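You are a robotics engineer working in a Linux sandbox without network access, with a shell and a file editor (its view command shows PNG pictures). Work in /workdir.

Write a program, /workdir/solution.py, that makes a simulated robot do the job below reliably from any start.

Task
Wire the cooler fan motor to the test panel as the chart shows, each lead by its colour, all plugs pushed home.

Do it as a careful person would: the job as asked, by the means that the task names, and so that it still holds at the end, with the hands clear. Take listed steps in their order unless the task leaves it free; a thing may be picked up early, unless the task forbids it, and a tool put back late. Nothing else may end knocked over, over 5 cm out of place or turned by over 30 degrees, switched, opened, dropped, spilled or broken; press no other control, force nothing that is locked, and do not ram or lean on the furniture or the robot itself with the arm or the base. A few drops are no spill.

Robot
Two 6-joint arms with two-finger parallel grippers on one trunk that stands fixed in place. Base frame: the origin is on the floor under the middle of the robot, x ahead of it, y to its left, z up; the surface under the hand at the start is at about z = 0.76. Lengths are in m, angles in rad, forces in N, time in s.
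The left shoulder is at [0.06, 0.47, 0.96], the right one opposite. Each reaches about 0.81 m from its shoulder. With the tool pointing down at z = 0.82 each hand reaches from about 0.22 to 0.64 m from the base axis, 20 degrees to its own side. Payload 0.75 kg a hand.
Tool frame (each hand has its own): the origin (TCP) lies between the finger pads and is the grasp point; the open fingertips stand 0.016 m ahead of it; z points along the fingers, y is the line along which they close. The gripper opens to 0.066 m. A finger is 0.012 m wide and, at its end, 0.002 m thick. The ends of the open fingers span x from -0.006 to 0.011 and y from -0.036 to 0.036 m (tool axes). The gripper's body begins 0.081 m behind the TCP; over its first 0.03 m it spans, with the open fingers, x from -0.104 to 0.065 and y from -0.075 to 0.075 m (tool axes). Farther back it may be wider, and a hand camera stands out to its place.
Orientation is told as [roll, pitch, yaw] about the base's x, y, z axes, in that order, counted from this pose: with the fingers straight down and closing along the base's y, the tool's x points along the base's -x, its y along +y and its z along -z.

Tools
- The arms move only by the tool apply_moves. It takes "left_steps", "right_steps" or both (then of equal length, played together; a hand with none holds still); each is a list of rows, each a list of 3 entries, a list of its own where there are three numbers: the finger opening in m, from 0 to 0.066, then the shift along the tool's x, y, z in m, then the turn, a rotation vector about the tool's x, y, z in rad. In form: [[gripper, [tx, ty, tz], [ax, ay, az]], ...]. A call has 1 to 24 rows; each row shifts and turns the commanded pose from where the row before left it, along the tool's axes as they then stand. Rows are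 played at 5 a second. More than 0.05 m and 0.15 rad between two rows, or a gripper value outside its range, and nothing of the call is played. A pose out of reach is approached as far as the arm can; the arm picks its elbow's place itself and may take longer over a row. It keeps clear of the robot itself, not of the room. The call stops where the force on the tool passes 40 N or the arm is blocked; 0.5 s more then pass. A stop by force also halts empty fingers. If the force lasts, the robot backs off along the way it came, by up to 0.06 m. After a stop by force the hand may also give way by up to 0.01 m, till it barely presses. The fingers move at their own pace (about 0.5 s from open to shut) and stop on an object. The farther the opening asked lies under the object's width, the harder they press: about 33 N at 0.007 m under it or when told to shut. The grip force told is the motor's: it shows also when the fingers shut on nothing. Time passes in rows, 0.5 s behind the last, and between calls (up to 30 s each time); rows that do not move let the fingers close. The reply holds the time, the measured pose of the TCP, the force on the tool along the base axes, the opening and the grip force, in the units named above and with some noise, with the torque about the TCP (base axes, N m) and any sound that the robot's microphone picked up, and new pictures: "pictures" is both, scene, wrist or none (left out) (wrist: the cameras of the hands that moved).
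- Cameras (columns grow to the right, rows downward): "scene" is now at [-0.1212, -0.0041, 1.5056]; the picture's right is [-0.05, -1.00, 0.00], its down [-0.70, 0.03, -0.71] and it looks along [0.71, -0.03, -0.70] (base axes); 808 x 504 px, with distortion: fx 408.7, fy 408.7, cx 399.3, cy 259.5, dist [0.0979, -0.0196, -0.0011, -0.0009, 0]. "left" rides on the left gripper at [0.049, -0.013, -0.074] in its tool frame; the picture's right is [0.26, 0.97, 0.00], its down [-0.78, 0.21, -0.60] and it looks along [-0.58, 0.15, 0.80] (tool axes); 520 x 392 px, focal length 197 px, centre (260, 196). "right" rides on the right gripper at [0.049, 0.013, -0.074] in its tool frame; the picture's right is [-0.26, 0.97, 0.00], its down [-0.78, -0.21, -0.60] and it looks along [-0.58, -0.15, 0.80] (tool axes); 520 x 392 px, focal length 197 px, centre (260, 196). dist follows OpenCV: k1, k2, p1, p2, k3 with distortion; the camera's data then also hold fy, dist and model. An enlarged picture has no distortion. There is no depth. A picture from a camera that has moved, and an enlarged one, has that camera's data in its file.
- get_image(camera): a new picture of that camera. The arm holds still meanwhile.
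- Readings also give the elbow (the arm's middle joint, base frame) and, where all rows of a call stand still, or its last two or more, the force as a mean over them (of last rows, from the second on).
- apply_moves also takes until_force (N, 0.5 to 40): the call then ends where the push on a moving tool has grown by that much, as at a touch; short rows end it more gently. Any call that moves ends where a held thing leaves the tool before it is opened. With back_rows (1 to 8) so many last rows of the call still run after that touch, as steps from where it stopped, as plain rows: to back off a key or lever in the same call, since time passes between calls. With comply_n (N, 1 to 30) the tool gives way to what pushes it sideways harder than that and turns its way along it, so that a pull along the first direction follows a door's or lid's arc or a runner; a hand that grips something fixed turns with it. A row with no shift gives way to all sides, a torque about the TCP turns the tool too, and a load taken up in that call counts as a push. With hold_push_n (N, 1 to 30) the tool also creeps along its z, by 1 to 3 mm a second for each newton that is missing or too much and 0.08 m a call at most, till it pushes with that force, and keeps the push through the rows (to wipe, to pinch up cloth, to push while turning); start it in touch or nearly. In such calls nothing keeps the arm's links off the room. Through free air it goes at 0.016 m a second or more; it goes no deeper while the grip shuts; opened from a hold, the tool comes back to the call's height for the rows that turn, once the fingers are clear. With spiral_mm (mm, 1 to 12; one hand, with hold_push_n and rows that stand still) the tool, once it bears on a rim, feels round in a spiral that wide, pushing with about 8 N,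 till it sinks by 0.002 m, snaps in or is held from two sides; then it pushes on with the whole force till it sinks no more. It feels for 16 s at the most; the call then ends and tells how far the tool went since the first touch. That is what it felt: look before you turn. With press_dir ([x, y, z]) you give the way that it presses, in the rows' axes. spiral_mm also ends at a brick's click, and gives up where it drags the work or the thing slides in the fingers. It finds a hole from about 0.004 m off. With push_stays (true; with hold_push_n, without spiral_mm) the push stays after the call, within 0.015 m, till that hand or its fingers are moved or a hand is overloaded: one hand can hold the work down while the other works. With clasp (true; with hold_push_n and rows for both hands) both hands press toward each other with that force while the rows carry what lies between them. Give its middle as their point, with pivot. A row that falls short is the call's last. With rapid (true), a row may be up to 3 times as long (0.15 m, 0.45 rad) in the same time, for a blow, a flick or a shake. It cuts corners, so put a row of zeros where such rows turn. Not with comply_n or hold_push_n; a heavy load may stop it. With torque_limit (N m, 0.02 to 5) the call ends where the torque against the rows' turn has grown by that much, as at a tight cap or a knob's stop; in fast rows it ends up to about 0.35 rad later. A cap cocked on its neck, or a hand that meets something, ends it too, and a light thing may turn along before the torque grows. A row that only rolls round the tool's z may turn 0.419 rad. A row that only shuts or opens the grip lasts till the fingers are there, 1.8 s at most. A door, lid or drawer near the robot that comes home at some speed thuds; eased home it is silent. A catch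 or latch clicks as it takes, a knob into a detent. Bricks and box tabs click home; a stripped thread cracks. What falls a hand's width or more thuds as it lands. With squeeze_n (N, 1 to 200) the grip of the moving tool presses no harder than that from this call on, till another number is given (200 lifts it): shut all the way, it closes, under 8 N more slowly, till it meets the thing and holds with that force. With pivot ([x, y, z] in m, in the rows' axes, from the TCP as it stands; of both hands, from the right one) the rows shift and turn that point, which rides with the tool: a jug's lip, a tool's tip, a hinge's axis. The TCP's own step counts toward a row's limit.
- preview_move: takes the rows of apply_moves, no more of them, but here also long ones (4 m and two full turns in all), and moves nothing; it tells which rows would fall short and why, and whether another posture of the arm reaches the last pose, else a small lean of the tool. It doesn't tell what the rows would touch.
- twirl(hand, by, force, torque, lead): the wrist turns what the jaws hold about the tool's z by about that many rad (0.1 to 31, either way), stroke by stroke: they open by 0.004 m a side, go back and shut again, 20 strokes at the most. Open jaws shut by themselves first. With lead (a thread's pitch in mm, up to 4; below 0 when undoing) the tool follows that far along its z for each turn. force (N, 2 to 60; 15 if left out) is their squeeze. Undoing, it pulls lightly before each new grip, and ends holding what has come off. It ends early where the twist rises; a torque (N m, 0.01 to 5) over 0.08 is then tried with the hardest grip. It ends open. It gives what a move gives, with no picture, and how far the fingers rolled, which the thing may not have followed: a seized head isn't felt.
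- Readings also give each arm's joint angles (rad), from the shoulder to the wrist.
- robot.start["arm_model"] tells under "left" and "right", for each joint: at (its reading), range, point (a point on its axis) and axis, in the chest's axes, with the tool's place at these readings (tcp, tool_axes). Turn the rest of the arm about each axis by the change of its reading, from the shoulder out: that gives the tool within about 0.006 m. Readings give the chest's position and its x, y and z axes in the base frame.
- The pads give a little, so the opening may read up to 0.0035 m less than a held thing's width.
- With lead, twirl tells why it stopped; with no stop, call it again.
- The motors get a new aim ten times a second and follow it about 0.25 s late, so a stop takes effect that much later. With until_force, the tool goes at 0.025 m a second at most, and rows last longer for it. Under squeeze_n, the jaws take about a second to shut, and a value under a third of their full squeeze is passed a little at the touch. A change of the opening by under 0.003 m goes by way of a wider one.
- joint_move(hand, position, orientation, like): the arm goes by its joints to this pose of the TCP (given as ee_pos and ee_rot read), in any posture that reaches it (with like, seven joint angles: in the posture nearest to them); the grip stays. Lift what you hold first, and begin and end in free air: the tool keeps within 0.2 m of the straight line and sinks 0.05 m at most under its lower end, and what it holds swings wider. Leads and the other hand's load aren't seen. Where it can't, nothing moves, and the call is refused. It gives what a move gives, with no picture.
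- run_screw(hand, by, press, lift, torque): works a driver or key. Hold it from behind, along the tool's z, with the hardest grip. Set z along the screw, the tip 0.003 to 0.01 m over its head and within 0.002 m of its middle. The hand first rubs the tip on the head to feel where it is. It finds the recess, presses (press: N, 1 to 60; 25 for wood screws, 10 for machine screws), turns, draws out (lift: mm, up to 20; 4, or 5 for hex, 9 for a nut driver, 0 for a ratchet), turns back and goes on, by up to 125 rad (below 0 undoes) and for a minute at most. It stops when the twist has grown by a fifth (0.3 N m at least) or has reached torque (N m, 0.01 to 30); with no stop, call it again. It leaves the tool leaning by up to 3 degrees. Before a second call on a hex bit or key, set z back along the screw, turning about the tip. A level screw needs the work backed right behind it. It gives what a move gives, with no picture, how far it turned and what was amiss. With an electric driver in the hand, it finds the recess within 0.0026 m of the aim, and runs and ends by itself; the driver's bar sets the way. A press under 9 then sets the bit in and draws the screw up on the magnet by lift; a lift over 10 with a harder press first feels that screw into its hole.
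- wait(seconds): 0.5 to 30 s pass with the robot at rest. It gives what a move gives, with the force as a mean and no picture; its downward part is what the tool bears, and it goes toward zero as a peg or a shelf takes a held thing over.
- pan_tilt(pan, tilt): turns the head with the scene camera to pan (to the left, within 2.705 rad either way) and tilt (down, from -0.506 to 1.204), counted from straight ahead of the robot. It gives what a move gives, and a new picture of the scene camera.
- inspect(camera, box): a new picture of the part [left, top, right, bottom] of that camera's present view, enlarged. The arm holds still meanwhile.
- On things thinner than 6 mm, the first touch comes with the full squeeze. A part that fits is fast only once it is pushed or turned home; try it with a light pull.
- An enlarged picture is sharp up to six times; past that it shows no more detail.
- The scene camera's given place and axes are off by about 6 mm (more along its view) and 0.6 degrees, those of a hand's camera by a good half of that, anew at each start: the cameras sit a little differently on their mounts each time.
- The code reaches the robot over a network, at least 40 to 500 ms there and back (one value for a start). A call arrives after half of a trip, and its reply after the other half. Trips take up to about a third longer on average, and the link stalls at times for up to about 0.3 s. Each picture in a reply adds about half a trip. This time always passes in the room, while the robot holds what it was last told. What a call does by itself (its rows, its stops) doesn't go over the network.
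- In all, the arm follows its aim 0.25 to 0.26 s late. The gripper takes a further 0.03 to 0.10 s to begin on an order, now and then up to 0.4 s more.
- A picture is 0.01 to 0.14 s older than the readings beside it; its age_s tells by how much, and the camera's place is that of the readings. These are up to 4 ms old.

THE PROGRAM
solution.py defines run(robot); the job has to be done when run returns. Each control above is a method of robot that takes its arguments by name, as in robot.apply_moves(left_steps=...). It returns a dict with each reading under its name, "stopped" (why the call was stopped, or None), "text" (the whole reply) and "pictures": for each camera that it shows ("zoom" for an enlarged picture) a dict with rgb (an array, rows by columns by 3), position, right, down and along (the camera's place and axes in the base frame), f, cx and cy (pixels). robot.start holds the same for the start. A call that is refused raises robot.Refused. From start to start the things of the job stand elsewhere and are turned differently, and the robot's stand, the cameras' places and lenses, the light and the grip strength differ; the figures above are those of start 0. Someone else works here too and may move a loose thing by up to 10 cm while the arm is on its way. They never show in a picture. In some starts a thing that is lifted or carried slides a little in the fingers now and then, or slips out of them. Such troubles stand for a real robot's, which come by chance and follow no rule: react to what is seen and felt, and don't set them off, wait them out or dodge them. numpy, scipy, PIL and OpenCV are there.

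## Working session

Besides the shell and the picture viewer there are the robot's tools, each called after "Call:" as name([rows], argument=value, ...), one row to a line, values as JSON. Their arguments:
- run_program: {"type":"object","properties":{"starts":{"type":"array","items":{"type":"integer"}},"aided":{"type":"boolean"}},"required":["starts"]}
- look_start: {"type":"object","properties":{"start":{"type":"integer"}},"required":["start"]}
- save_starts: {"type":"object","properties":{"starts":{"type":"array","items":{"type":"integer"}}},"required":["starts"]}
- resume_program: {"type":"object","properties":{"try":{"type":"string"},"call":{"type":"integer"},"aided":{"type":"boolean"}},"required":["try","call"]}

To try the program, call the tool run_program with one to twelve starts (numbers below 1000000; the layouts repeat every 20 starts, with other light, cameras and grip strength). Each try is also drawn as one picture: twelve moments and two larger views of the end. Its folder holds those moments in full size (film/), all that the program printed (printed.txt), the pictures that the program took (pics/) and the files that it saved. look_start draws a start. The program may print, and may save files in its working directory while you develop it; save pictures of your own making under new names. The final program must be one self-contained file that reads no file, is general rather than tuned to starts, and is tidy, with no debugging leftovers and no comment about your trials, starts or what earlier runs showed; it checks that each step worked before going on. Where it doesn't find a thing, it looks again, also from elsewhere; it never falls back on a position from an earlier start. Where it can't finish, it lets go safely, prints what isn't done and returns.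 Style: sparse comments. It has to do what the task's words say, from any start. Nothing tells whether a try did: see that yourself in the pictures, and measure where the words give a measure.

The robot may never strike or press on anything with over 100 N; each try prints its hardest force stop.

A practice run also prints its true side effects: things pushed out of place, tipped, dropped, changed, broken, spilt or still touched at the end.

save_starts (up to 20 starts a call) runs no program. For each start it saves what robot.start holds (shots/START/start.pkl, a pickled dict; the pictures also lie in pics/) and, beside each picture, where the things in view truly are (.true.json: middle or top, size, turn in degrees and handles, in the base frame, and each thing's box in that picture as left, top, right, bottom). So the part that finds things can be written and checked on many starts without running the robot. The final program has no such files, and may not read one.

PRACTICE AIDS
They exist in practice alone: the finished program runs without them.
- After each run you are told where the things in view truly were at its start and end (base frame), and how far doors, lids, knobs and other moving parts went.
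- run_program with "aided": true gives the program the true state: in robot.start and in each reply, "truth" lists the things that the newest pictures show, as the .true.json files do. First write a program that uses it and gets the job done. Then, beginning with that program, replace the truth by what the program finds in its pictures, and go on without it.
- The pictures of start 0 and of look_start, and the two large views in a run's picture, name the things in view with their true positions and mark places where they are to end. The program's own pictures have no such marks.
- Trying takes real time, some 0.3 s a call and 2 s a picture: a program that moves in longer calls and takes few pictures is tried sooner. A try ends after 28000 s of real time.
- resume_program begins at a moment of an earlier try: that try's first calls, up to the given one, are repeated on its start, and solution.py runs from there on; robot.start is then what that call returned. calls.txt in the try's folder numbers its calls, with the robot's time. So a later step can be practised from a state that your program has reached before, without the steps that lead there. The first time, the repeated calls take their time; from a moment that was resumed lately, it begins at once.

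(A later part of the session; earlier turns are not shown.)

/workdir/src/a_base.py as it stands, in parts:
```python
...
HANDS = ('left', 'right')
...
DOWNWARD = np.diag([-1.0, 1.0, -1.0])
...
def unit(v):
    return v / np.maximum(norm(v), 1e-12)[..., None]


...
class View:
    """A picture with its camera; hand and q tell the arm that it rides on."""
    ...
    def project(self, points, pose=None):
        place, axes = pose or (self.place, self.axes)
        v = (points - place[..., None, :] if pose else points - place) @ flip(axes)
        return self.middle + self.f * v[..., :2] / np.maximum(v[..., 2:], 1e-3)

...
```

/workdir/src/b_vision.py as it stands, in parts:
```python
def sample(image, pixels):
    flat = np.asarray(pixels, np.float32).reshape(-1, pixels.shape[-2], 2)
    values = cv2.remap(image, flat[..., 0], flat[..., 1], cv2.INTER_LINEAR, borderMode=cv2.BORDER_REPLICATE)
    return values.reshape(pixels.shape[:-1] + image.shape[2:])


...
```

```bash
            step = np.linalg.solve(jac.T * weights @ jac + prior, jac.T * weights @ offsets - prior @ state)
        state += step
        centre, axis = start.centre + state[:3] @ frame, unit(start.axis + state[3:] @ frame[1:])
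    return Plug(centre, axis, np.mean((strength > 0.3) & (np.abs(offsets - jac @ step) < max(1, 0.0004 * scale))))


def level_frame(axis):
    left = unit(np.cross(UP, axis))
    return np.array([axis, left, np.cross(axis, left)])


def patch(s, t):
    return np.array(list(product(s, t)), float) * 0.001


# Where a lying plug shows its colour and where it does not, in its own axes.
STENCIL = [(patch(np.arange(-12, 13, 4), (-4, -2, 0, 2, 4)), 1.0), (patch((-28, -25, -22, -19), (0,)), 0.3),
           (patch(np.arange(-12, 13, 4), (-10.5, 10.5)), -0.7), (patch((22, 25), (-4, 0, 4)), -0.6),
           (patch((-27, -24), (-7, 7)), -0.3)]


def lying_plugs(view, colour, low, high):
    """Plugs of this colour that lie on the table between the corners low and high, the clearest first."""
    z = TABLE + RADIUS
    xs, ys = (np.arange(a - 0.03, b + 0.03, 0.001) for a, b in zip(low[:2], high[:2]))
    grid = np.stack(np.meshgrid(xs, ys, z), -1)[:, :, 0]
    pixels = view.project(grid)
    top = sample(view.mask(colour), pixels) * view.shows(pixels).astype(np.float32)
    thick, wide = cv2.blur(top, (9, 9)), cv2.blur(top, (41, 41))
    likely = (thick > 0.55) & (wide < 0.6) & np.all((grid[..., :2] > low[:2]) & (grid[..., :2] < high[:2]), -1)
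    cells = np.argwhere(likely[::2, ::2])[:20000, ::-1] * 2.0
    if not len(cells):
        return []
    yaws = np.radians(np.arange(0, 360, 10))
    offsets = np.vstack([points for points, _ in STENCIL]) * 1000
    weights = np.concatenate([np.full(len(points), weight / len(points)) for points, weight in STENCIL])
    scores = np.array([sample(top, cells[:, None] + offsets @ spin(yaw * UP)[:2, :2].T) @ weights for yaw in yaws])
    plugs = []
    for _ in range(8):
        k, i = np.unravel_index(scores.argmax(), scores.shape)
        if scores[k, i] < 0.62:
            break
        guess = Plug(grid[int(cells[i, 1]), int(cells[i, 0])], heading(yaws[k]), scores[k, i])
        gaps = (cells - cells[i]) @ level_frame(guess.axis)[:2, :2].T
        scores[:, (np.abs(gaps[:, 0]) < 24) & (np.abs(gaps[:, 1]) < 8)] = 0
        plug = fit_plug(view, colour, guess, level_frame(guess.axis), [0.004, 0.004, 1e-5, 0.15, 0.01])
        if plug.score > 0.4:
            plugs.append(plug._replace(score=(plug.score + guess.score / 1.3) / 2))
    return sorted(plugs, key=lambda plug: -plug.score)


def held_plug(view, colour, tool, guess):
    """Finds the plug between the fingers; guess and result are in tool axes."""
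    p, rot = tool
    eye = (view.place - p) @ rot

    def hidden(points):
        local = (points - p) @ rot
        share = (np.sign(eye[1]) * 0.005 - eye[1]) / np.minimum(-1e-4, (local[:, 1] - eye[1]) * np.sign(eye[1]))
        x, _, z = (eye + np.clip(share * np.sign(eye[1]), 0, 1)[:, None] * (local - eye)).T
        return (np.abs(x - 0.0025) < 0.01 + 0.2 * (0.016 - z)) & (z < 0.019)

    fits = []
    for slide, pitch in product((0, -0.005, 0.005, -0.011, 0.011), (0, -0.2, 0.2, -0.45, 0.45)):
        axis = rot @ spin([0, pitch, 0]) @ guess.axis
        frame = np.array([axis, rot[:, 1], np.cross(axis, rot[:, 1])])
        start = Plug(p + rot @ guess.centre + slide * axis, axis, 0)
        fits.append(fit_plug(view, colour, start, frame, [0.006, 0.002, 0.003, 0.02, 0.15], hidden))
        if fits[-1].score > 0.8:
            break
    best = max(fits, key=lambda fit: fit.score)
    return Plug((best.centre - p) @ rot, best.axis @ rot, best.score)
E
cat > dev/tv1.py <<'E'
import sys,pickle,time; import numpy as np
exec(open('src/a_base.py').read()+open('src/b_vision.py').read())
np.set_printoptions(precision=4,suppress=True,linewidth=170)
def draw(view,pl,im,col=(0,255,0),hid=None):
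    pts,_,_=outline(view,pl.centre,pl.axis)
    for u,v in view.project(pts): cv2.circle(im,(int(u*16),int(v*16)),12,col,-1,cv2.LINE_AA,4)
    u,v=view.project(pl.centre+TIP*pl.axis); cv2.circle(im,(int(u*16),int(v*16)),30,(255,0,255),-1,cv2.LINE_AA,4)
ims=[]
for run in ('006_start0','006_start7','006_start12'):
    L=pickle.load(open(f'runs/{run}/log.pkl','rb')); s0=pickle.load(open(f'runs/{run}/start.pkl','rb'))
    arms={h:Arm(s0,h) for h in HANDS}; W=World(arms); last=s0
    a=arms['left']; q=np.array([[0.3,0.2,1.2,0.5,0.8,-1.0],[0.9,-0.2,1.9,-2.5,-0.8,2.0]]); print('ik',np.abs(a.inverse(*a.pose(q),np.array([1,-1]))-q).max(),a.slack(q),a.loads(q)[0])
    T={t['name']:t for t in s0['truth']}
    for u,n,dep in(('panel','fan test panel',0.0625),('motor','cooler fan motor',0.065)):
        yaw=np.radians(T[n]['yaw']+90); W.x[W.part[u]]=[*(np.array(T[n]['centre'])-dep*heading(yaw))[:2],yaw]; p=W.part[u]; W.cov[p,p]=np.diag([0.002,0.002,0.01])**2
    for i,(n,k,r) in enumerate(L):
        if 'left_ee_pos' in r: last=r
        for key,p in r.get('pictures',{}).items():
            h=k['camera'] if key=='zoom' else key
            if h=='scene':
                if key=='zoom':
                    v=W.settle(View(p)); t=time.time(); b=dark_discs(v)
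                    print(i,'scene',len(b),[(u,find_row(v,b,u,ROWS[u][0])[0]) for u in ROWS],{c:[(x.centre[:2].round(3).tolist(),round(np.degrees(bearing(x.axis))),round(x.score,2)) for x in lying_plugs(v,c,np.array([0.2,-0.6]),np.array([0.65,0.6]))] for c in CHART},round(time.time()-t,1))
                continue
            q=np.array(last[h+'_joint angles'])[Arm.JOINTS]; W.arrive(h,q); v=W.settle(View(p,h,q)); col='blue' if h=='left' else 'black'
            tool=arms[h].pose(q+W.error(h,q)); im=p['rgb'][:,:,::-1].copy()
            if key!='zoom':
                b=dark_discs(v); f=W.match(v,b,list(OWNER)); pre=np.array([v.project(W.socket(s))-f[s] for s in f]); W.learn(v,f)
                if f: print(i,h,len(b),list(f),'pre',np.abs(pre).max().round(1),'post',np.abs([v.project(W.socket(s))-f[s] for s in f]).max().round(1))
            w=last[h+'_gripper_width']
            if 0.02<w<0.04:
                P=lying_plugs(v,col,tool[0]-0.08,tool[0]+0.08); print(i,'lying',[(x.centre[:2].round(4).tolist(),round(np.degrees(bearing(x.axis))),round(x.score,2)) for x in P],'tcp',tool[0])
                for x in P: draw(v,x,im)
                ims.append(im)
            elif 0.008<w<0.013 and key=='zoom':
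                t=time.time(); th=np.radians(20); x=held_plug(v,col,tool,Plug(np.array([0,0,0.009]),np.array([-np.cos(th),0,np.sin(th)]),0))
                print(i,'held',x.centre*1e3,np.degrees(np.arcsin(x.axis[1:])),round(x.score,2),round(time.time()-t,2))
                draw(v,Plug(tool[0]+tool[1]@x.centre,tool[1]@x.axis,0),im)
                s='START' if h=='left' else '2.5 uF'
                if norm(tool[0]-W.socket(s))<0.07:
                    c,sh=fit_disc(v,W.socket(s),W.frame(s)[2],0.006); print('  disc',(c-W.socket(s))*1e3,sh,'tip',(tool[0]+tool[1]@(x.centre+TIP*x.axis)-c)*1e3)
                    for an in np.arange(0,6.28,0.2): u_,v_=v.project(c+DISC*(np.cos(an)*W.frame(s)[2]+np.sin(an)*UP)); cv2.circle(im,(int(u_*16),int(v_*16)),12,(0,0,255),-1,cv2.LINE_AA,4)
                ims.append(im)
    for h in HANDS: print(h,[np.degrees(W.x[W.part[h,k]]).round(1) for k in('offset','flex')],W.x[W.part[h,'mount']]*1e3)
ims=[cv2.resize(i,(400,302),interpolation=cv2.INTER_AREA) for i in ims]
while len(ims)%5: ims.append(ims[0]*0)
cv2.imwrite('pics/a.png',np.vstack([np.hstack(ims[i:i+5]) for i in range(0,len(ims),5)]))
E
python3 dev/tv1.py 2>&1 | sed 's/np.float64//g' | cut -c1-330
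```

```text
ik 0.0007805836344012551 [0.704  0.5543] [ 0.      0.7862  1.0296 -0.2712  0.5788  0.    ]
3 left 4 ['N', 'START', 'COM'] pre 15.2 post 0.1
4 left 8 ['COM', 'START', '2.5 uF', '4 uF', 'N', 'OUT'] pre 4.0 post 0.2
5 left 12 ['N', '4 uF', '2.5 uF', 'OUT', 'IN', 'L', 'COM'] pre 9.0 post 0.2
6 left 13 ['4 uF', '2.5 uF', 'OUT', 'IN', 'L', 'N', 'RUN', 'START', 'COM'] pre 10.0 post 0.2
7 left 13 ['OUT', '2.5 uF', '4 uF', 'N', 'COM', 'START', 'RUN', 'IN', 'L'] pre 5.9 post 0.1
8 left 11 ['START', 'COM', 'N', '4 uF', '2.5 uF', 'OUT', 'RUN', 'IN', 'L'] pre 3.3 post 0.4
10 lying [([0.4778, 0.3077], -111, (0.86)), ([0.4389, 0.3229], -111, (0.83))] tcp [0.4406 0.3155 0.8228]
11 lying [([0.4781, 0.3044], -110, (0.92)), ([0.4381, 0.32], -111, (0.9))] tcp [0.4406 0.3155 0.8228]
12 lying [([0.4382, 0.3228], -111, (0.85)), ([0.4762, 0.3045], -111, (0.7))] tcp [0.4401 0.3154 0.7803]
16 held [ 7.1699 -2.3664 13.3581] [ 0.2378 22.857 ] 0.94 0.07
17 left 7 ['N', 'COM', 'START'] pre 1.6 post 0.1
20 held [ 6.0903 -1.8051 14.6816] [ 0.6723 23.0698] 0.91 0.06
  disc [-0.0772  1.1448 -0.7174] 0.35 tip [-12.3925   6.6199  -2.2878]
26 right 9 ['IN', '2.5 uF', 'OUT', 'L'] pre 2.0 post 0.1
27 right 9 ['IN', 'OUT', '2.5 uF', 'L', '4 uF'] pre 6.4 post 0.4
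28 right 10 ['4 uF', 'N', '2.5 uF', 'OUT', 'IN', 'L'] pre 3.9 post 0.4
29 right 12 ['IN', '2.5 uF', 'L', '4 uF', 'OUT', 'N'] pre 2.2 post 0.3
30 right 12 ['START', 'N', '2.5 uF', 'OUT', '4 uF', 'COM', 'IN', 'L'] pre 4.6 post 0.2
32 lying [([0.5811, -0.3104], 84, (0.72)), ([0.5383, -0.3047], -97, (0.52))] tcp [ 0.5636 -0.3003  0.8844]
33 lying [([0.5812, -0.3096], 83, (0.79)), ([0.5382, -0.3039], -97, (0.57))] tcp [ 0.5636 -0.3003  0.8844]
34 lying [([0.5809, -0.3099], 84, (0.7)), ([0.5382, -0.304], -97, (0.48))] tcp [ 0.5646 -0.3     0.8847]
39 right 11 ['OUT', '2.5 uF', 'COM', '4 uF', 'L', 'IN', 'N'] pre 1.3 post 0.3
40 right 4 ['N'] pre 5.6 post 0.1
48 scene 9 [('panel', None), ('motor', array([0.4295, 0.1322, 0.0652]))] {'yellow': [], 'blue': [([0.456, 0.252], 9, (0.99)), ([0.365, 0.112], -50, (0.96))], 'red': [], 'black': [([0.636, 0.165], -168, (0.66)), ([0.596, 0.107], 11, (0.53))]} 1.6
49 scene 16 [('panel', array([ 0.4535, -0.124 ,  0.0156])), ('motor', array([0.4294, 0.1321, 0.0634]))] {'yellow': [([0.388, 0.141], -90, (0.95)), ([0.339, 0.142], -88, (0.72))], 'blue': [([0.365, 0.112], -50, (0.95)), ([0.652, -0.116], 94, (0.56)), ([0.651, -0.182], -99, (0.48))], 'red': [([0.251, -0.195], -90, (0.71))], 'black
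50 scene 6 [('panel', array([ 0.4536, -0.1237,  0.0144])), ('motor', None)] {'yellow': [], 'blue': [], 'red': [([0.382, -0.339], 86, (0.97)), ([0.338, -0.335], 86, (0.96)), ([0.251, -0.195], -90, (0.71)), ([0.65, -0.508], 148, (0.61))], 'black': [([0.583, -0.314], 83, (0.93)), ([0.54, -0.308], 83, (0.86)), ([0.598, -0.172], -87,
left [array([-0.5,  0.2, -0.4, -0.6,  2. ,  1.4]), array([ 0. , -0.1,  0.2,  0. ,  0.1,  0. ])] [ 1.1657 -3.4439 -0.0215 -1.9149 -3.9182  0.5112]
right [array([-0.5,  0.1,  0.2,  1.3, -0.3, -0.8]), array([ 0. ,  0.1,  0.3,  0.2, -0. ,  0. ])] [-1.1841 -4.8451  1.9116 -6.6038 -0.1168  0.8748]
ik 0.000881911281821468 [0.7043 0.5543] [ 0.      0.7861  1.0296 -0.2709  0.5787  0.    ]
3 left 9 ['COM', 'N'] pre 12.1 post 0.0
4 left 10 ['COM', 'N', '4 uF', 'RUN', 'START', '2.5 uF'] pre 5.1 post 0.2
5 left 12 ['START', 'COM', '2.5 uF', 'OUT', 'L', 'IN', '4 uF', 'RUN', 'N'] pre 2.2 post 0.2
6 left 16 ['IN', 'OUT', '2.5 uF', '4 uF', 'N', 'COM', 'START', 'L', 'RUN'] pre 1.8 post 0.2
7 left 15 ['4 uF', 'OUT', 'COM', 'START', 'RUN', 'IN', 'N', '2.5 uF', 'L'] pre 2.4 post 0.2
8 left 16 ['OUT', '4 uF', '2.5 uF', 'RUN', 'COM', 'START', 'L', 'IN', 'N'] pre 2.3 post 0.5
10 lying [([0.519, 0.3153], -110, (0.98)), ([0.4779, 0.331], -111, (0.96))] tcp [0.4783 0.3367 0.8193]
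11 lying [([0.5193, 0.314], -111, (0.96)), ([0.4776, 0.33], -111, (0.94))] tcp [0.4783 0.3367 0.8193]
12 lying [([0.4779, 0.3302], -111, (0.95)), ([0.5231, 0.3243], -106, (0.68)), ([0.5199, 0.3143], -111, (0.57))] tcp [0.4786 0.3322 0.7811]
16 held [ 4.0499 -0.1605  8.9263] [ 1.0376 20.3215] 0.97 0.06
17 left 7 ['RUN', 'N', '4 uF', '2.5 uF', 'COM'] pre 3.6 post 0.2
18 left 1 ['START'] pre 1.1 post 0.0
20 held [ 5.2712  0.7987 11.0167] [ 0.598  21.7245] 1.0 0.06
  disc [0.0129 0.092  1.8261] 1.0 tip [-21.1463  -4.2918   4.1926]
25 right 9 ['L', 'IN'] pre 8.9 post 0.2
26 right 11 ['IN', 'L', 'OUT', '2.5 uF'] pre 4.9 post 0.2
27 right 8 ['4 uF', '2.5 uF', 'OUT', 'IN', 'L', 'N'] pre 1.6 post 0.1
28 right 14 ['COM', 'START', '2.5 uF', '4 uF', 'IN', 'L', 'OUT', 'N'] pre 2.5 post 0.2
29 right 15 ['4 uF', 'L', 'OUT', 'IN', '2.5 uF', 'N'] pre 1.0 post 0.3
30 right 10 ['IN', 'OUT', 'N', '2.5 uF', '4 uF', 'L'] pre 2.0 post 0.2
32 lying [([0.5758, -0.2651], 69, (0.84)), ([0.6146, -0.2805], 71, (0.76)), ([0.6366, -0.2274], -131, (0.6)), ([0.5828, -0.2007], -111, (0.58))] tcp [ 0.5782 -0.2654  0.8143]
33 lying [([0.5758, -0.2647], 69, (0.85)), ([0.6151, -0.2797], 70, (0.79)), ([0.5835, -0.1983], -110, (0.55))] tcp [ 0.5782 -0.2654  0.8143]
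34 lying [([0.5749, -0.2677], 68, (0.66)), ([0.5741, -0.2206], -110, (0.54)), ([0.564, -0.2489], -109, (0.52))] tcp [ 0.5782 -0.2668  0.7739]
38 held [ 0.4287 -0.291   8.6559] [ 0.7627 13.6247] 0.59 0.57
39 right 7 ['RUN', 'IN', 'L'] pre 2.2 post 0.1
40 right 8 ['L', 'IN', 'OUT', 'RUN'] pre 4.7 post 0.4
42 held [ 0.3457 -0.7557 10.4764] [-0.457  21.2697] 0.64 0.61
48 scene 3 [('panel', array([ 0.4372,  0.1585, -0.204 ])), ('motor', None)] {'yellow': [([0.393, 0.369], -111, (0.57))], 'blue': [([0.504, 0.314], -6, (0.86))], 'red': [], 'black': [([0.551, 0.254], 80, (0.6)), ([0.489, 0.192], -104, (0.59)), ([0.633, 0.189], 16, (0.58)), ([0.564, 0.269], -159, (0.55)), ([0.55, 0.17], -174, (0.4
49 scene 11 [('panel', array([ 0.4385, -0.0502,  0.21  ])), ('motor', array([ 0.434 , -0.0289,  0.5941]))] {'yellow': [], 'blue': [], 'red': [([0.412, -0.28], 96, (1.0)), ([0.379, -0.279], 88, (0.98)), ([0.245, -0.229], -91, (0.71)), ([0.222, -0.161], -84, (0.52))], 'black': [([0.362, -0.041], 13, (0.99)), ([0.345, -0.181], -27,
50 scene 3 [('panel', None), ('motor', None)] {'yellow': [], 'blue': [], 'red': [([0.412, -0.28], 96, (0.97)), ([0.379, -0.279], 88, (0.93)), ([0.245, -0.229], -91, (0.72)), ([0.222, -0.161], -85, (0.54)), ([0.26, -0.161], -90, (0.54))], 'black': [([0.345, -0.181], -27, (0.99))]} 1.6
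left [array([ 0.8, -0.2,  0. , -0.9, -1.4, -1.4]), array([ 0. , -0.1,  0.1,  0.1,  0.1,  0. ])] [-1.604   1.1519  1.1646 -1.1129  1.5986  0.3438]
right [array([-0.6,  0.1,  0.3,  1.8, -0.7,  0.1]), array([ 0. ,  0.2,  0.1, -0.1,  0.2,  0. ])] [ 4.8831 -1.815  -2.305  -1.4578 -0.8636  0.6968]
ik 0.0008320987806664792 [0.704  0.5543] [ 0.      0.7861  1.0296 -0.2714  0.5789  0.    ]
3 left 7 ['COM', 'N', 'START', '4 uF'] pre 11.7 post 0.2
4 left 7 ['2.5 uF', 'OUT', '4 uF', 'N', 'COM'] pre 2.0 post 0.1
5 left 13 ['2.5 uF', '4 uF', 'N', 'OUT', 'IN', 'L', 'COM'] pre 2.1 post 0.1
6 left 10 ['4 uF', 'N', '2.5 uF', 'IN', 'OUT', 'L', 'COM'] pre 2.0 post 0.2
7 left 10 ['4 uF', 'COM', 'N', 'L', 'IN', 'OUT', '2.5 uF'] pre 0.4 post 0.2
8 left 3 ['N', 'COM'] pre 1.5 post 0.1
10 lying [] tcp [0.6532 0.2759 0.8447]
11 lying [] tcp [0.6532 0.2759 0.8447]
12 lying [] tcp [0.6527 0.2759 0.8422]
17 left 9 ['4 uF', 'N', '2.5 uF', 'COM', 'RUN', 'START'] pre 5.2 post 0.1
18 left 6 ['N'] pre 1.4 post 0.0
25 right 2 ['L'] pre 3.7 post 0.0
26 right 10 ['IN', 'OUT', '2.5 uF', 'L'] pre 1.9 post 0.1
27 right 11 ['IN', '4 uF', '2.5 uF', 'N', 'OUT', 'L'] pre 2.7 post 0.2
28 right 12 ['2.5 uF', '4 uF', 'N', 'IN', 'OUT', 'L'] pre 0.7 post 0.2
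29 right 14 ['2.5 uF', 'OUT', 'N', 'L', 'IN', '4 uF'] pre 0.2 post 0.2
30 right 11 ['IN', '4 uF', 'OUT', '2.5 uF', 'L', 'N'] pre 0.3 post 0.2
32 right 3 ['L'] pre 2.8 post 0.0
32 lying [([0.4283, -0.1321], -124, (0.62)), ([0.4497, -0.1798], -180, (0.61)), ([0.444, -0.1089], -124, (0.58))] tcp [ 0.3945 -0.19    0.7873]
33 lying [] tcp [ 0.3947 -0.1898  0.789 ]
34 right 2 ['L'] pre 0.2 post 0.0
34 lying [([0.437, -0.1879], -178, (0.59)), ([0.4263, -0.1277], -124, (0.58)), ([0.4099, -0.1516], -124, (0.53)), ([0.4331, -0.1181], -123, (0.51))] tcp [ 0.4015 -0.1843  0.7772]
48 scene 10 [('panel', array([0.4312, 0.2665, 0.0294])), ('motor', array([0.4327, 0.2064, 0.024 ]))] {'yellow': [], 'blue': [([0.486, 0.366], -96, (0.99)), ([0.53, 0.363], -96, (0.99))], 'red': [], 'black': [([0.605, 0.188], 16, (0.58)), ([0.585, 0.183], -166, (0.56))]} 1.6
49 scene 18 [('panel', array([ 0.441 , -0.0389, -0.0964])), ('motor', array([0.4328, 0.2063, 0.0234]))] {'yellow': [], 'blue': [([0.651, -0.015], 95, (0.6)), ([0.651, -0.082], -98, (0.47))], 'red': [([0.31, -0.257], 103, (1.0)), ([0.353, -0.247], 104, (1.0)), ([0.228, -0.222], -84, (0.7))], 'black': [([0.552, -0.266], 59, (0.92)
50 scene 2 [('panel', None), ('motor', None)] {'yellow': [], 'blue': [], 'red': [([0.31, -0.257], 103, (1.0)), ([0.353, -0.247], 104, (1.0)), ([0.227, -0.221], -85, (0.7)), ([0.242, -0.154], -97, (0.49))], 'black': [([0.551, -0.266], 58, (0.87)), ([0.514, -0.243], 58, (0.87))]} 1.6
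left [array([ 1.2,  0.3, -0.3, -2.2, -1. , -1.6]), array([ 0. ,  0.1, -0.1,  0.1, -0. ,  0. ])] [ 1.6086  2.9641  1.5439 -3.015   3.1051 -0.2386]
right [array([-0.1,  0.5, -0.3, -0.3,  0.8, -2.3]), array([ 0. , -0.1,  0. , -0. , -0.2,  0. ])] [-2.0805  0.3394  1.5364  1.7258  0.5884 -1.057 ]
```

View /workdir/pics/a.png

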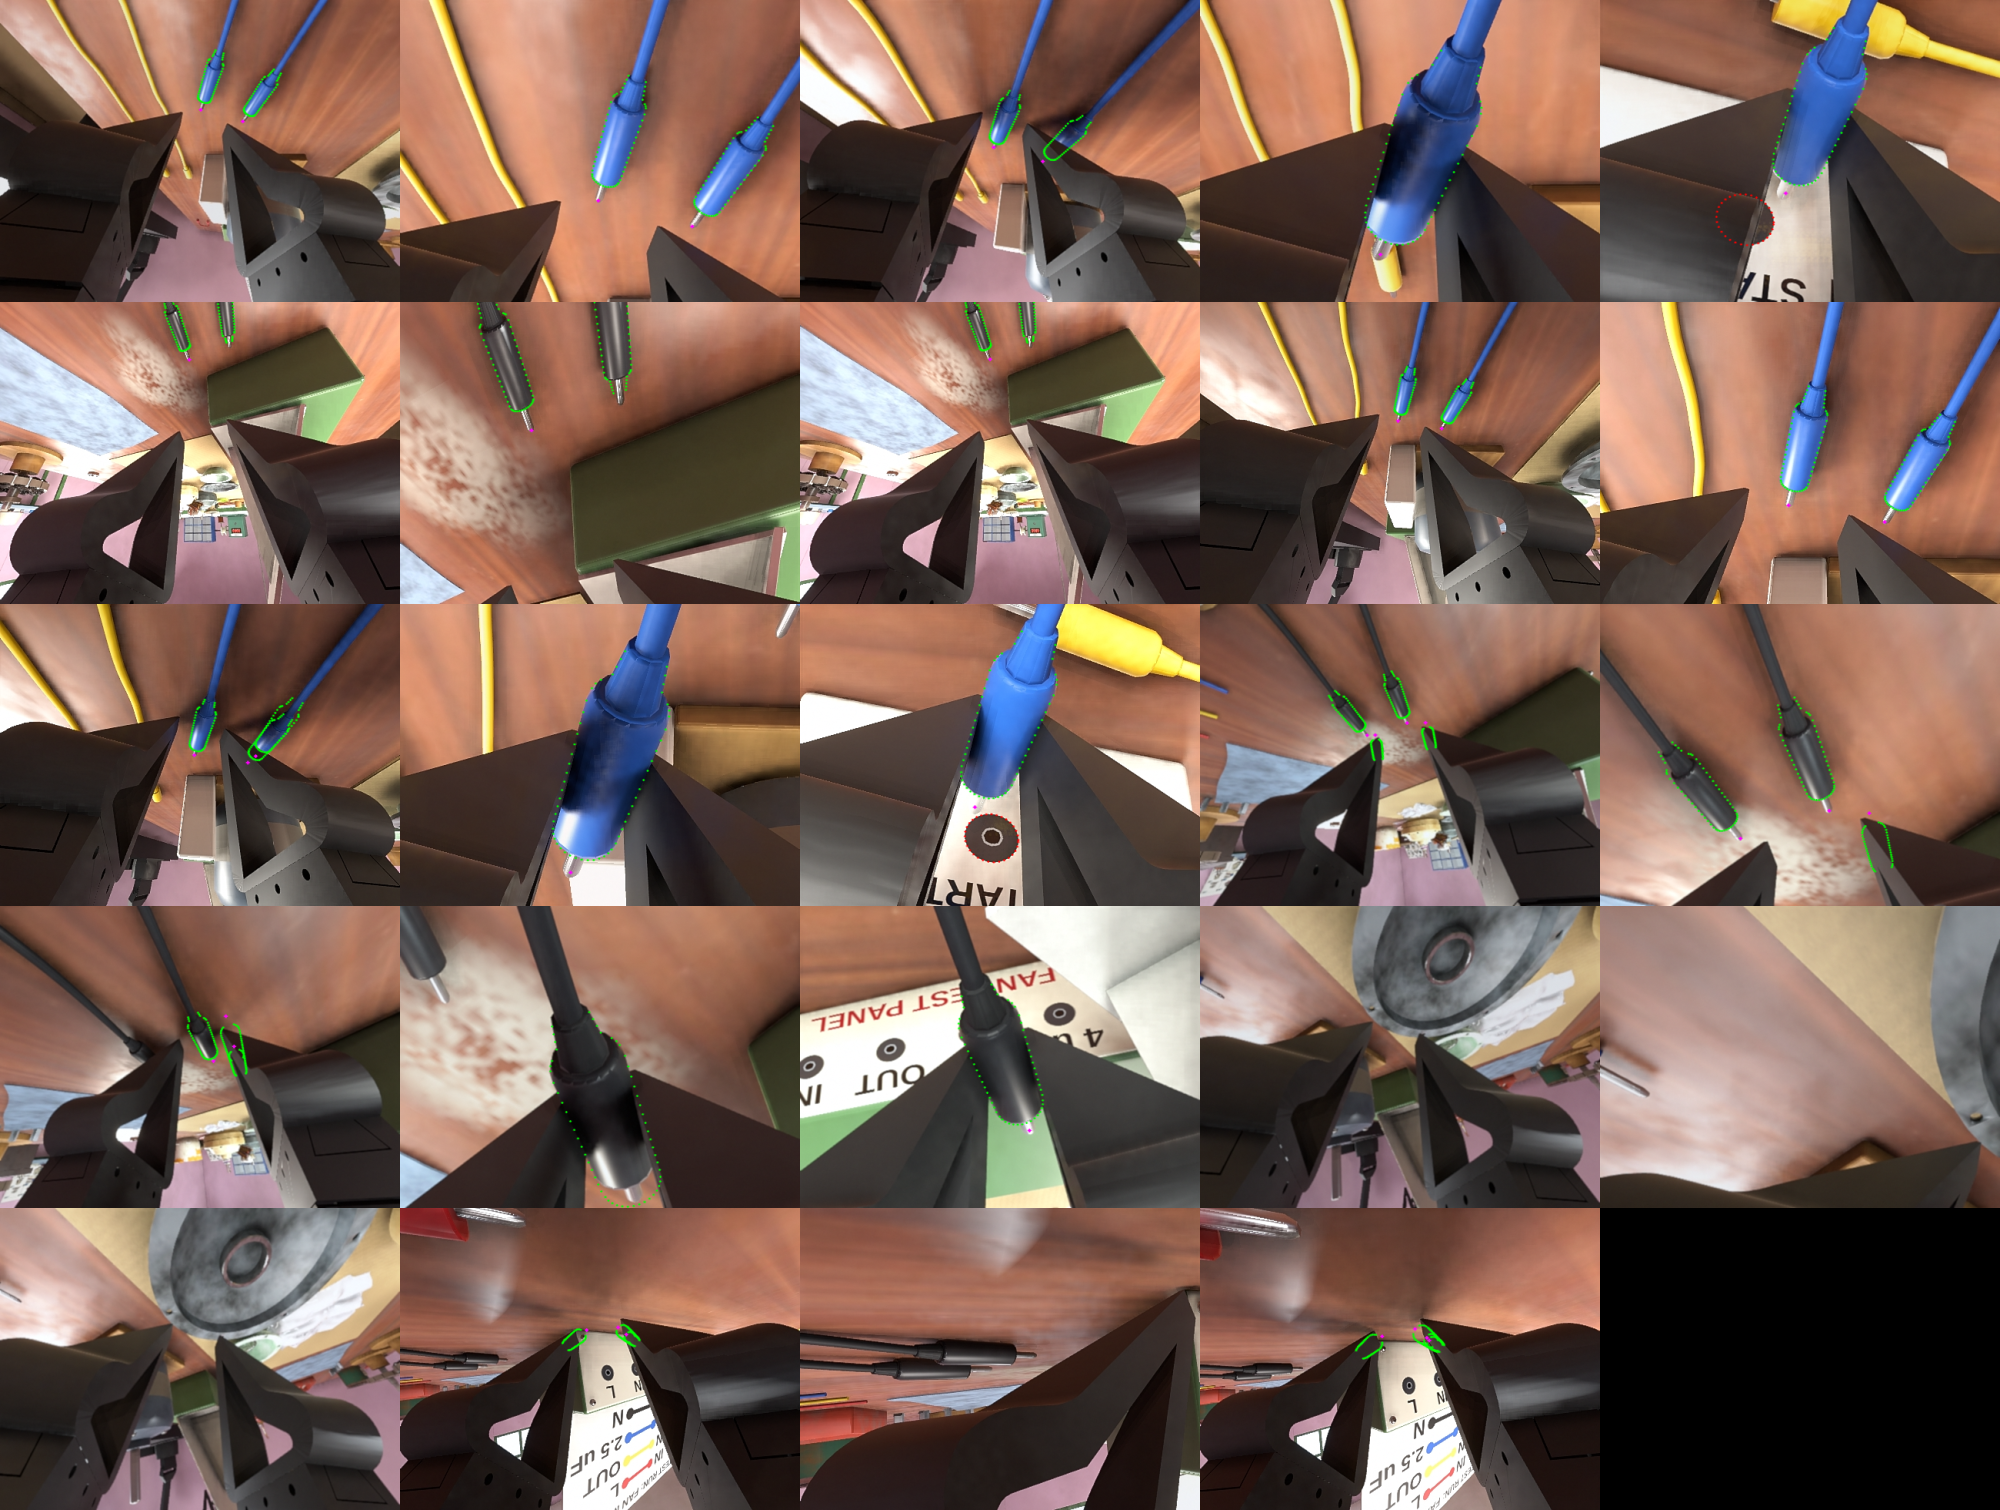

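```bash
cd /workdir; cat > dev/t9.py <<'E'
import sys,pickle,time; import numpy as np
exec(open('src/a_base.py').read()+open('src/b_vision.py').read())
from scipy.optimize import least_squares
np.set_printoptions(precision=2,suppress=True,linewidth=170)
def apex(view,guess,way):
    g=np.stack(np.meshgrid(np.arange(-22,22,0.25),np.arange(-22,22,0.25)),-1)+guess
    c=sample(view.image,g); d=(c.max(-1)<105)&(c.max(-1)-c.min(-1)<30)
    n,lab=cv2.connectedComponents(d.astype(np.uint8)); k=lab[tuple((88-way[::-1]*70).astype(int))]
    if k==0: return guess*np.nan
    P=g[lab==k]; s=P@way; return P[s>s.max()-0.7].mean(0)
out={h:[] for h in HANDS}; ims=[]
for s in range(20):
    st=pickle.load(open(f'shots/{s}/start.pkl','rb'))
    for h in HANDS:
        v=View(st['pictures'][h]); p=np.array(st[h+'_ee_pos']); R=Rotation.from_euler('xyz',st[h+'_ee_rot']).as_matrix()@DOWNWARD
        row=[]
        for sg in (-1,1):
            a=np.array([0.011,sg*0.033,0.016]); g=v.project(p+R@a); way=unit(g-v.project(p+R@(a+[0,sg*0.004,-0.01])))
            row.append(apex(v,g,way))
            if s<5:
                im=cv2.resize(v.image[int(g[1])-25:int(g[1])+25,int(g[0])-25:int(g[0])+25,::-1].astype(np.uint8),None,fx=4,fy=4,interpolation=cv2.INTER_CUBIC)
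                if np.isfinite(row[-1][0]): cv2.circle(im,tuple(((row[-1]-g.astype(int)+25.5)*4).astype(int).tolist()),3,(0,255,0),-1)
                cv2.line(im,(100,100),tuple((100-way*60).astype(int).tolist()),(0,0,255)); ims.append(im)
        out[h].append(row); cam=((v.place-p)@R,v.axes@R,v.f); out[h+'c']=cam
        if s<2: print(h,cam[0]*1e3,v.f,st[h+'_gripper_width'])
for h in HANDS: a=np.array(out[h]).reshape(20,4); print(h,np.nanmedian(a,0),np.nanstd(a,0)); print(a.T.round(0))
def f(x):
    r=[]
    for h in HANDS:
        C,A,ff=out[h+'c']; m=np.nanmedian(out[h],0)
        for i,sg in enumerate((-1,1)): v=A@(x*[1,sg,1]-C); r.append(np.array([260,196])+ff*v[:2]/v[2]-m[i])
    return np.r_[np.ravel(r),(x-[0.011,0.033,0.016])/0.003]
r=least_squares(f,[0.011,0.033,0.016]); print(r.x*1e3,r.fun)
cv2.imwrite('pics/a.png',np.vstack([np.hstack(ims[:10]),np.hstack(ims[10:])]))
E
python3 dev/t9.py
```

```text
left [ 48.28 -12.21 -73.17] 197.4 0.066
right [ 48.76  13.6  -74.23] 197.4 0.0662
left [ 47.96 -13.36 -73.35] 197.4 0.0661
right [ 47.83  13.12 -74.42] 197.4 0.0662
left [194.48 137.73 326.43 172.41] [10.14  8.9   9.7   7.67]
[[198.  nan 180.  nan  nan 177. 198. 196.  nan 190. 197. 199. 185. 187.  nan 192.  nan 219. 194.  nan]
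 [138.  nan 110.  nan  nan 137. 142. 138.  nan 121. 142. 138. 142. 137.  nan 131.  nan 132. 140.  nan]
 [327.  nan 306.  nan  nan  nan 330. 311.  nan  nan  nan 326.  nan  nan  nan 328. 338. 325.  nan  nan]
 [170.  nan 180.  nan  nan  nan 176. 184.  nan  nan  nan 171.  nan  nan  nan 166. 174. 158.  nan  nan]]
right [192.9  171.98 326.08 137.79] [ 5.51  2.07 11.41  7.79]
[[ nan 191. 205.  nan  nan  nan  nan  nan  nan 189.  nan  nan 193.  nan  nan  nan  nan  nan  nan 193.]
 [ nan 172. 175.  nan  nan  nan  nan  nan  nan 173.  nan  nan 170.  nan  nan  nan  nan  nan  nan 170.]
 [ nan 321. 328.  nan  nan  nan  nan  nan  nan  nan 305. 334. 326. 327.  nan  nan  nan 321. 339. 302.]
 [ nan 137. 136.  nan  nan  nan  nan  nan  nan  nan 156. 140. 135. 138.  nan  nan  nan 140. 136. 156.]]
[ 9.21 34.04 16.59] [-0.19  1.73  1.07 -0.09  0.35 -1.77 -0.04 -0.01 -0.6   0.35  0.2 ]
```

View /workdir/pics/a.png

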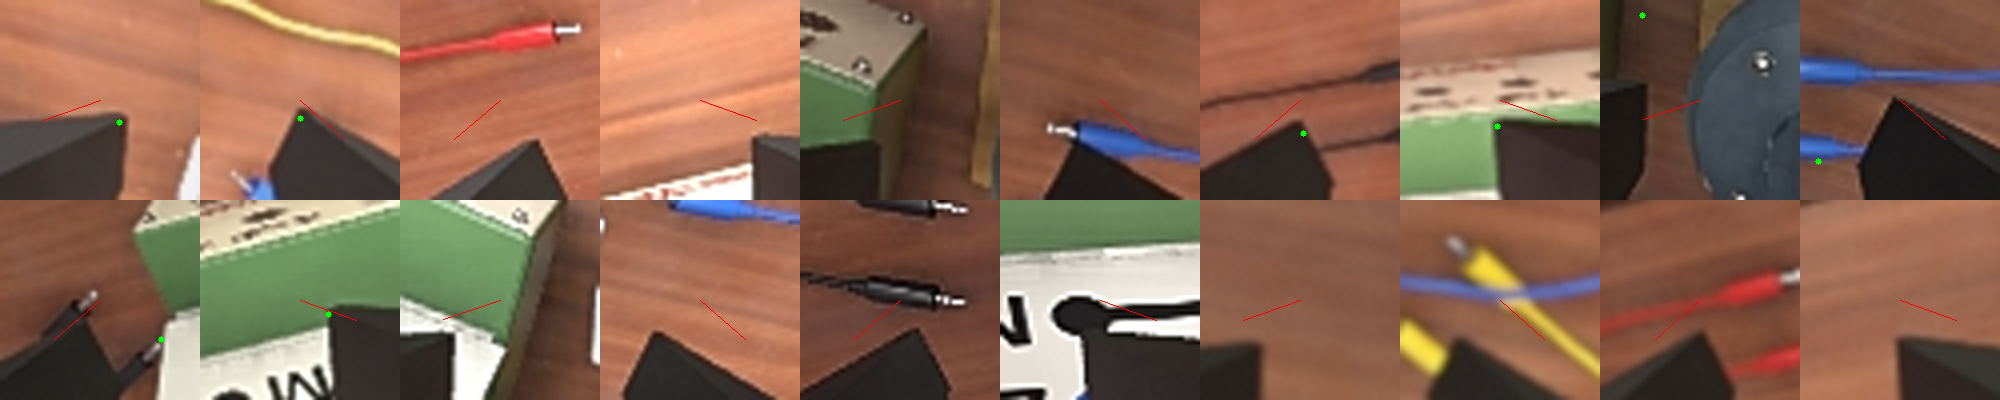

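```bash
cd /workdir; cat > dev/t9.py <<'E'
import sys,pickle,time; import numpy as np
exec(open('src/a_base.py').read()+open('src/b_vision.py').read())
from scipy.optimize import least_squares
np.set_printoptions(precision=2,suppress=True,linewidth=170)
def wedge(view,corner,ways):
    bright=np.log(view.image.max(2)+20)
    grid=corner+np.array(list(product(np.arange(-18,18.1,0.5),repeat=2)))
    total=0
    for way,other in (ways,ways[::-1]):
        out=unit(way*(way@other)-other)
        line=grid[:,None]+np.arange(2,14,1.0)[:,None]*way
        total=total+np.clip(sample(bright,line+1.2*out)-sample(bright,line-1.2*out),-0.3,1.0).mean(1)
    return grid[total.argmax()],total.max()
D=[]
for s in range(20):
    st=pickle.load(open(f'shots/{s}/start.pkl','rb'))
    for h in HANDS: D.append((h,View(st['pictures'][h]),np.array(st[h+'_ee_pos']),Rotation.from_euler('xyz',st[h+'_ee_rot']).as_matrix()@DOWNWARD))
A=np.array([0.009,0.034,0.016])
def go(e1,e2,DD):
    res=[]
    for h,v,p,R in DD:
        for sg in (-1,1):
            m=np.array([1,sg,1]); g=v.project(p+R@(A*m)); ways=[unit(v.project(p+R@((A+0.005*np.array(e))*m))-g) for e in (e1,e2)]
            res.append(wedge(v,g,ways))
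    return res
for e2 in [(a,b,-1) for a in (0,0.1,0.2,0.3) for b in (0.3,0.45,0.6,0.75)]: print(e2,round(np.mean([r[1] for r in go((-1,0,0),e2,D[:12])]),3),end='; ')
print()
best=max([(a,b,-1) for a in (0,0.1,0.2,0.3) for b in (0.3,0.45,0.6,0.75)],key=lambda e2:np.mean([r[1] for r in go((-1,0,0),e2,D[:12])]))
for e1 in [(-1,0,c) for c in (-0.2,-0.1,0,0.1,0.2)]: print(e1,round(np.mean([r[1] for r in go(e1,best,D[:12])]),3),end='; ')
res=go((-1,0,0),best,D); print(best,np.array([r[1] for r in res]))
def f(x,k): h,v,p,R=D[k]; return np.r_[[v.project(p+R@(x[:3]*[1,sg,1]+x[3:]))-res[2*k+i][0] for i,sg in enumerate((-1,1))]].ravel()
r=least_squares(lambda x:np.r_[np.concatenate([f(np.r_[x,0,0,0],k) for k in range(40)]),(x-[0.011,0.033,0.016])/0.002],A,loss='soft_l1',f_scale=4); print(r.x*1e3)
M=[least_squares(lambda x:f(np.r_[r.x,x],k),np.zeros(3),x_scale=1e-3) for k in range(40)]
print(np.array([m.x for m in M]).T*1e3,np.array([m.x for m in M]).std(0)*1e3,np.array([np.abs(m.fun).max() for m in M]))
E
python3 dev/t9.py
```

```text
(0, 0.3, -1) 1.259; (0, 0.45, -1) 1.383; (0, 0.6, -1) 1.472; (0, 0.75, -1) 1.516; (0.1, 0.3, -1) 1.406; (0.1, 0.45, -1) 1.5; (0.1, 0.6, -1) 1.525; (0.1, 0.75, -1) 1.539; (0.2, 0.3, -1) 1.524; (0.2, 0.45, -1) 1.539; (0.2, 0.6, -1) 1.532; (0.2, 0.75, -1) 1.522; (0.3, 0.3, -1) 1.523; (0.3, 0.45, -1) 1.502; (0.3, 0.6, -1) 1.487; (0.3, 0.75, -1) 1.472; 
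(-1, 0, -0.2) 1.525; (-1, 0, -0.1) 1.531; (-1, 0, 0) 1.539; (-1, 0, 0.1) 1.532; (-1, 0, 0.2) 1.511; (0.1, 0.75, -1) [1.48 1.51 1.58 1.52 1.24 1.92 1.63 1.86 1.18 1.82 0.88 1.69 2.   1.95 1.48 1.6  1.36 1.52 1.35 1.48 0.78 1.72 1.56 1.83 1.75 1.62 1.55 1.99 1.86 1.53 1.21 1.54 1.57
 1.85 1.4  1.8  0.85 1.97 1.38 1.54 1.1  1.79 1.17 1.9  1.17 1.55 1.15 1.62 1.47 1.49 1.57 1.69 0.97 1.76 0.77 1.36 1.98 1.89 1.26 1.94 1.7  1.95 1.54 1.71 0.89 1.67
 0.81 1.77 1.38 1.99 1.32 1.09 1.01 1.72 1.46 1.89 2.   1.92 1.34 1.69]
[ 5.28 35.53 22.06]
[[  0.66  -0.96  -2.1    1.5    5.67   5.02  -1.65  -2.    -3.03  -0.77 -14.66  -3.53   2.7   -2.38   1.56  -6.59   1.76   0.21  -3.8    1.65  -1.42  -1.68   0.53
    1.29  -0.42   3.89   0.93  -0.61   1.    -1.31   6.88  -1.12  -3.06  -3.3    7.28  -0.11   3.     1.5   -4.28   6.35]
 [  2.87   3.28  -0.9   -2.33  -3.93  -0.09  -4.44  -2.74  -3.65  -2.5    1.75  -5.96   2.    -4.28   0.72  -0.86   1.82   0.34  -6.4   -3.19   2.95   0.78   2.14
    2.6   -3.15  -0.32  -2.67   1.57   0.09   2.71  -0.19   0.82  -0.24  -0.88  -1.87  -2.19  -5.86   5.06   1.54   2.35]
 [  4.62  -3.16  -0.99   0.71  -5.15  -7.38  -0.04   4.55  -0.91  -0.22  21.11   5.28  -1.11   4.57   1.67   2.92  -5.08  -7.09  -5.48  -1.65   0.87   4.91   4.58
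   -4.14  -1.28   0.1   -2.2    4.33  -2.74  -0.25  -1.22   1.8   -0.9    7.62   1.54   0.62  -7.74  -0.59   4.72  -6.49]] [3.89 2.81 5.09] [0.1  0.53 0.28 0.43 0.31 1.17 0.64 0.34 0.05 0.23 6.27 0.23 0.   0.31 0.68 0.3  0.35 0.37 2.42 0.29 0.56 0.64 0.42 0.3  0.07 0.58 0.55 0.63 0.62 0.35 0.07 0.29 1.87
 0.13 0.08 0.45 1.93 0.08 0.11 0.32]
```

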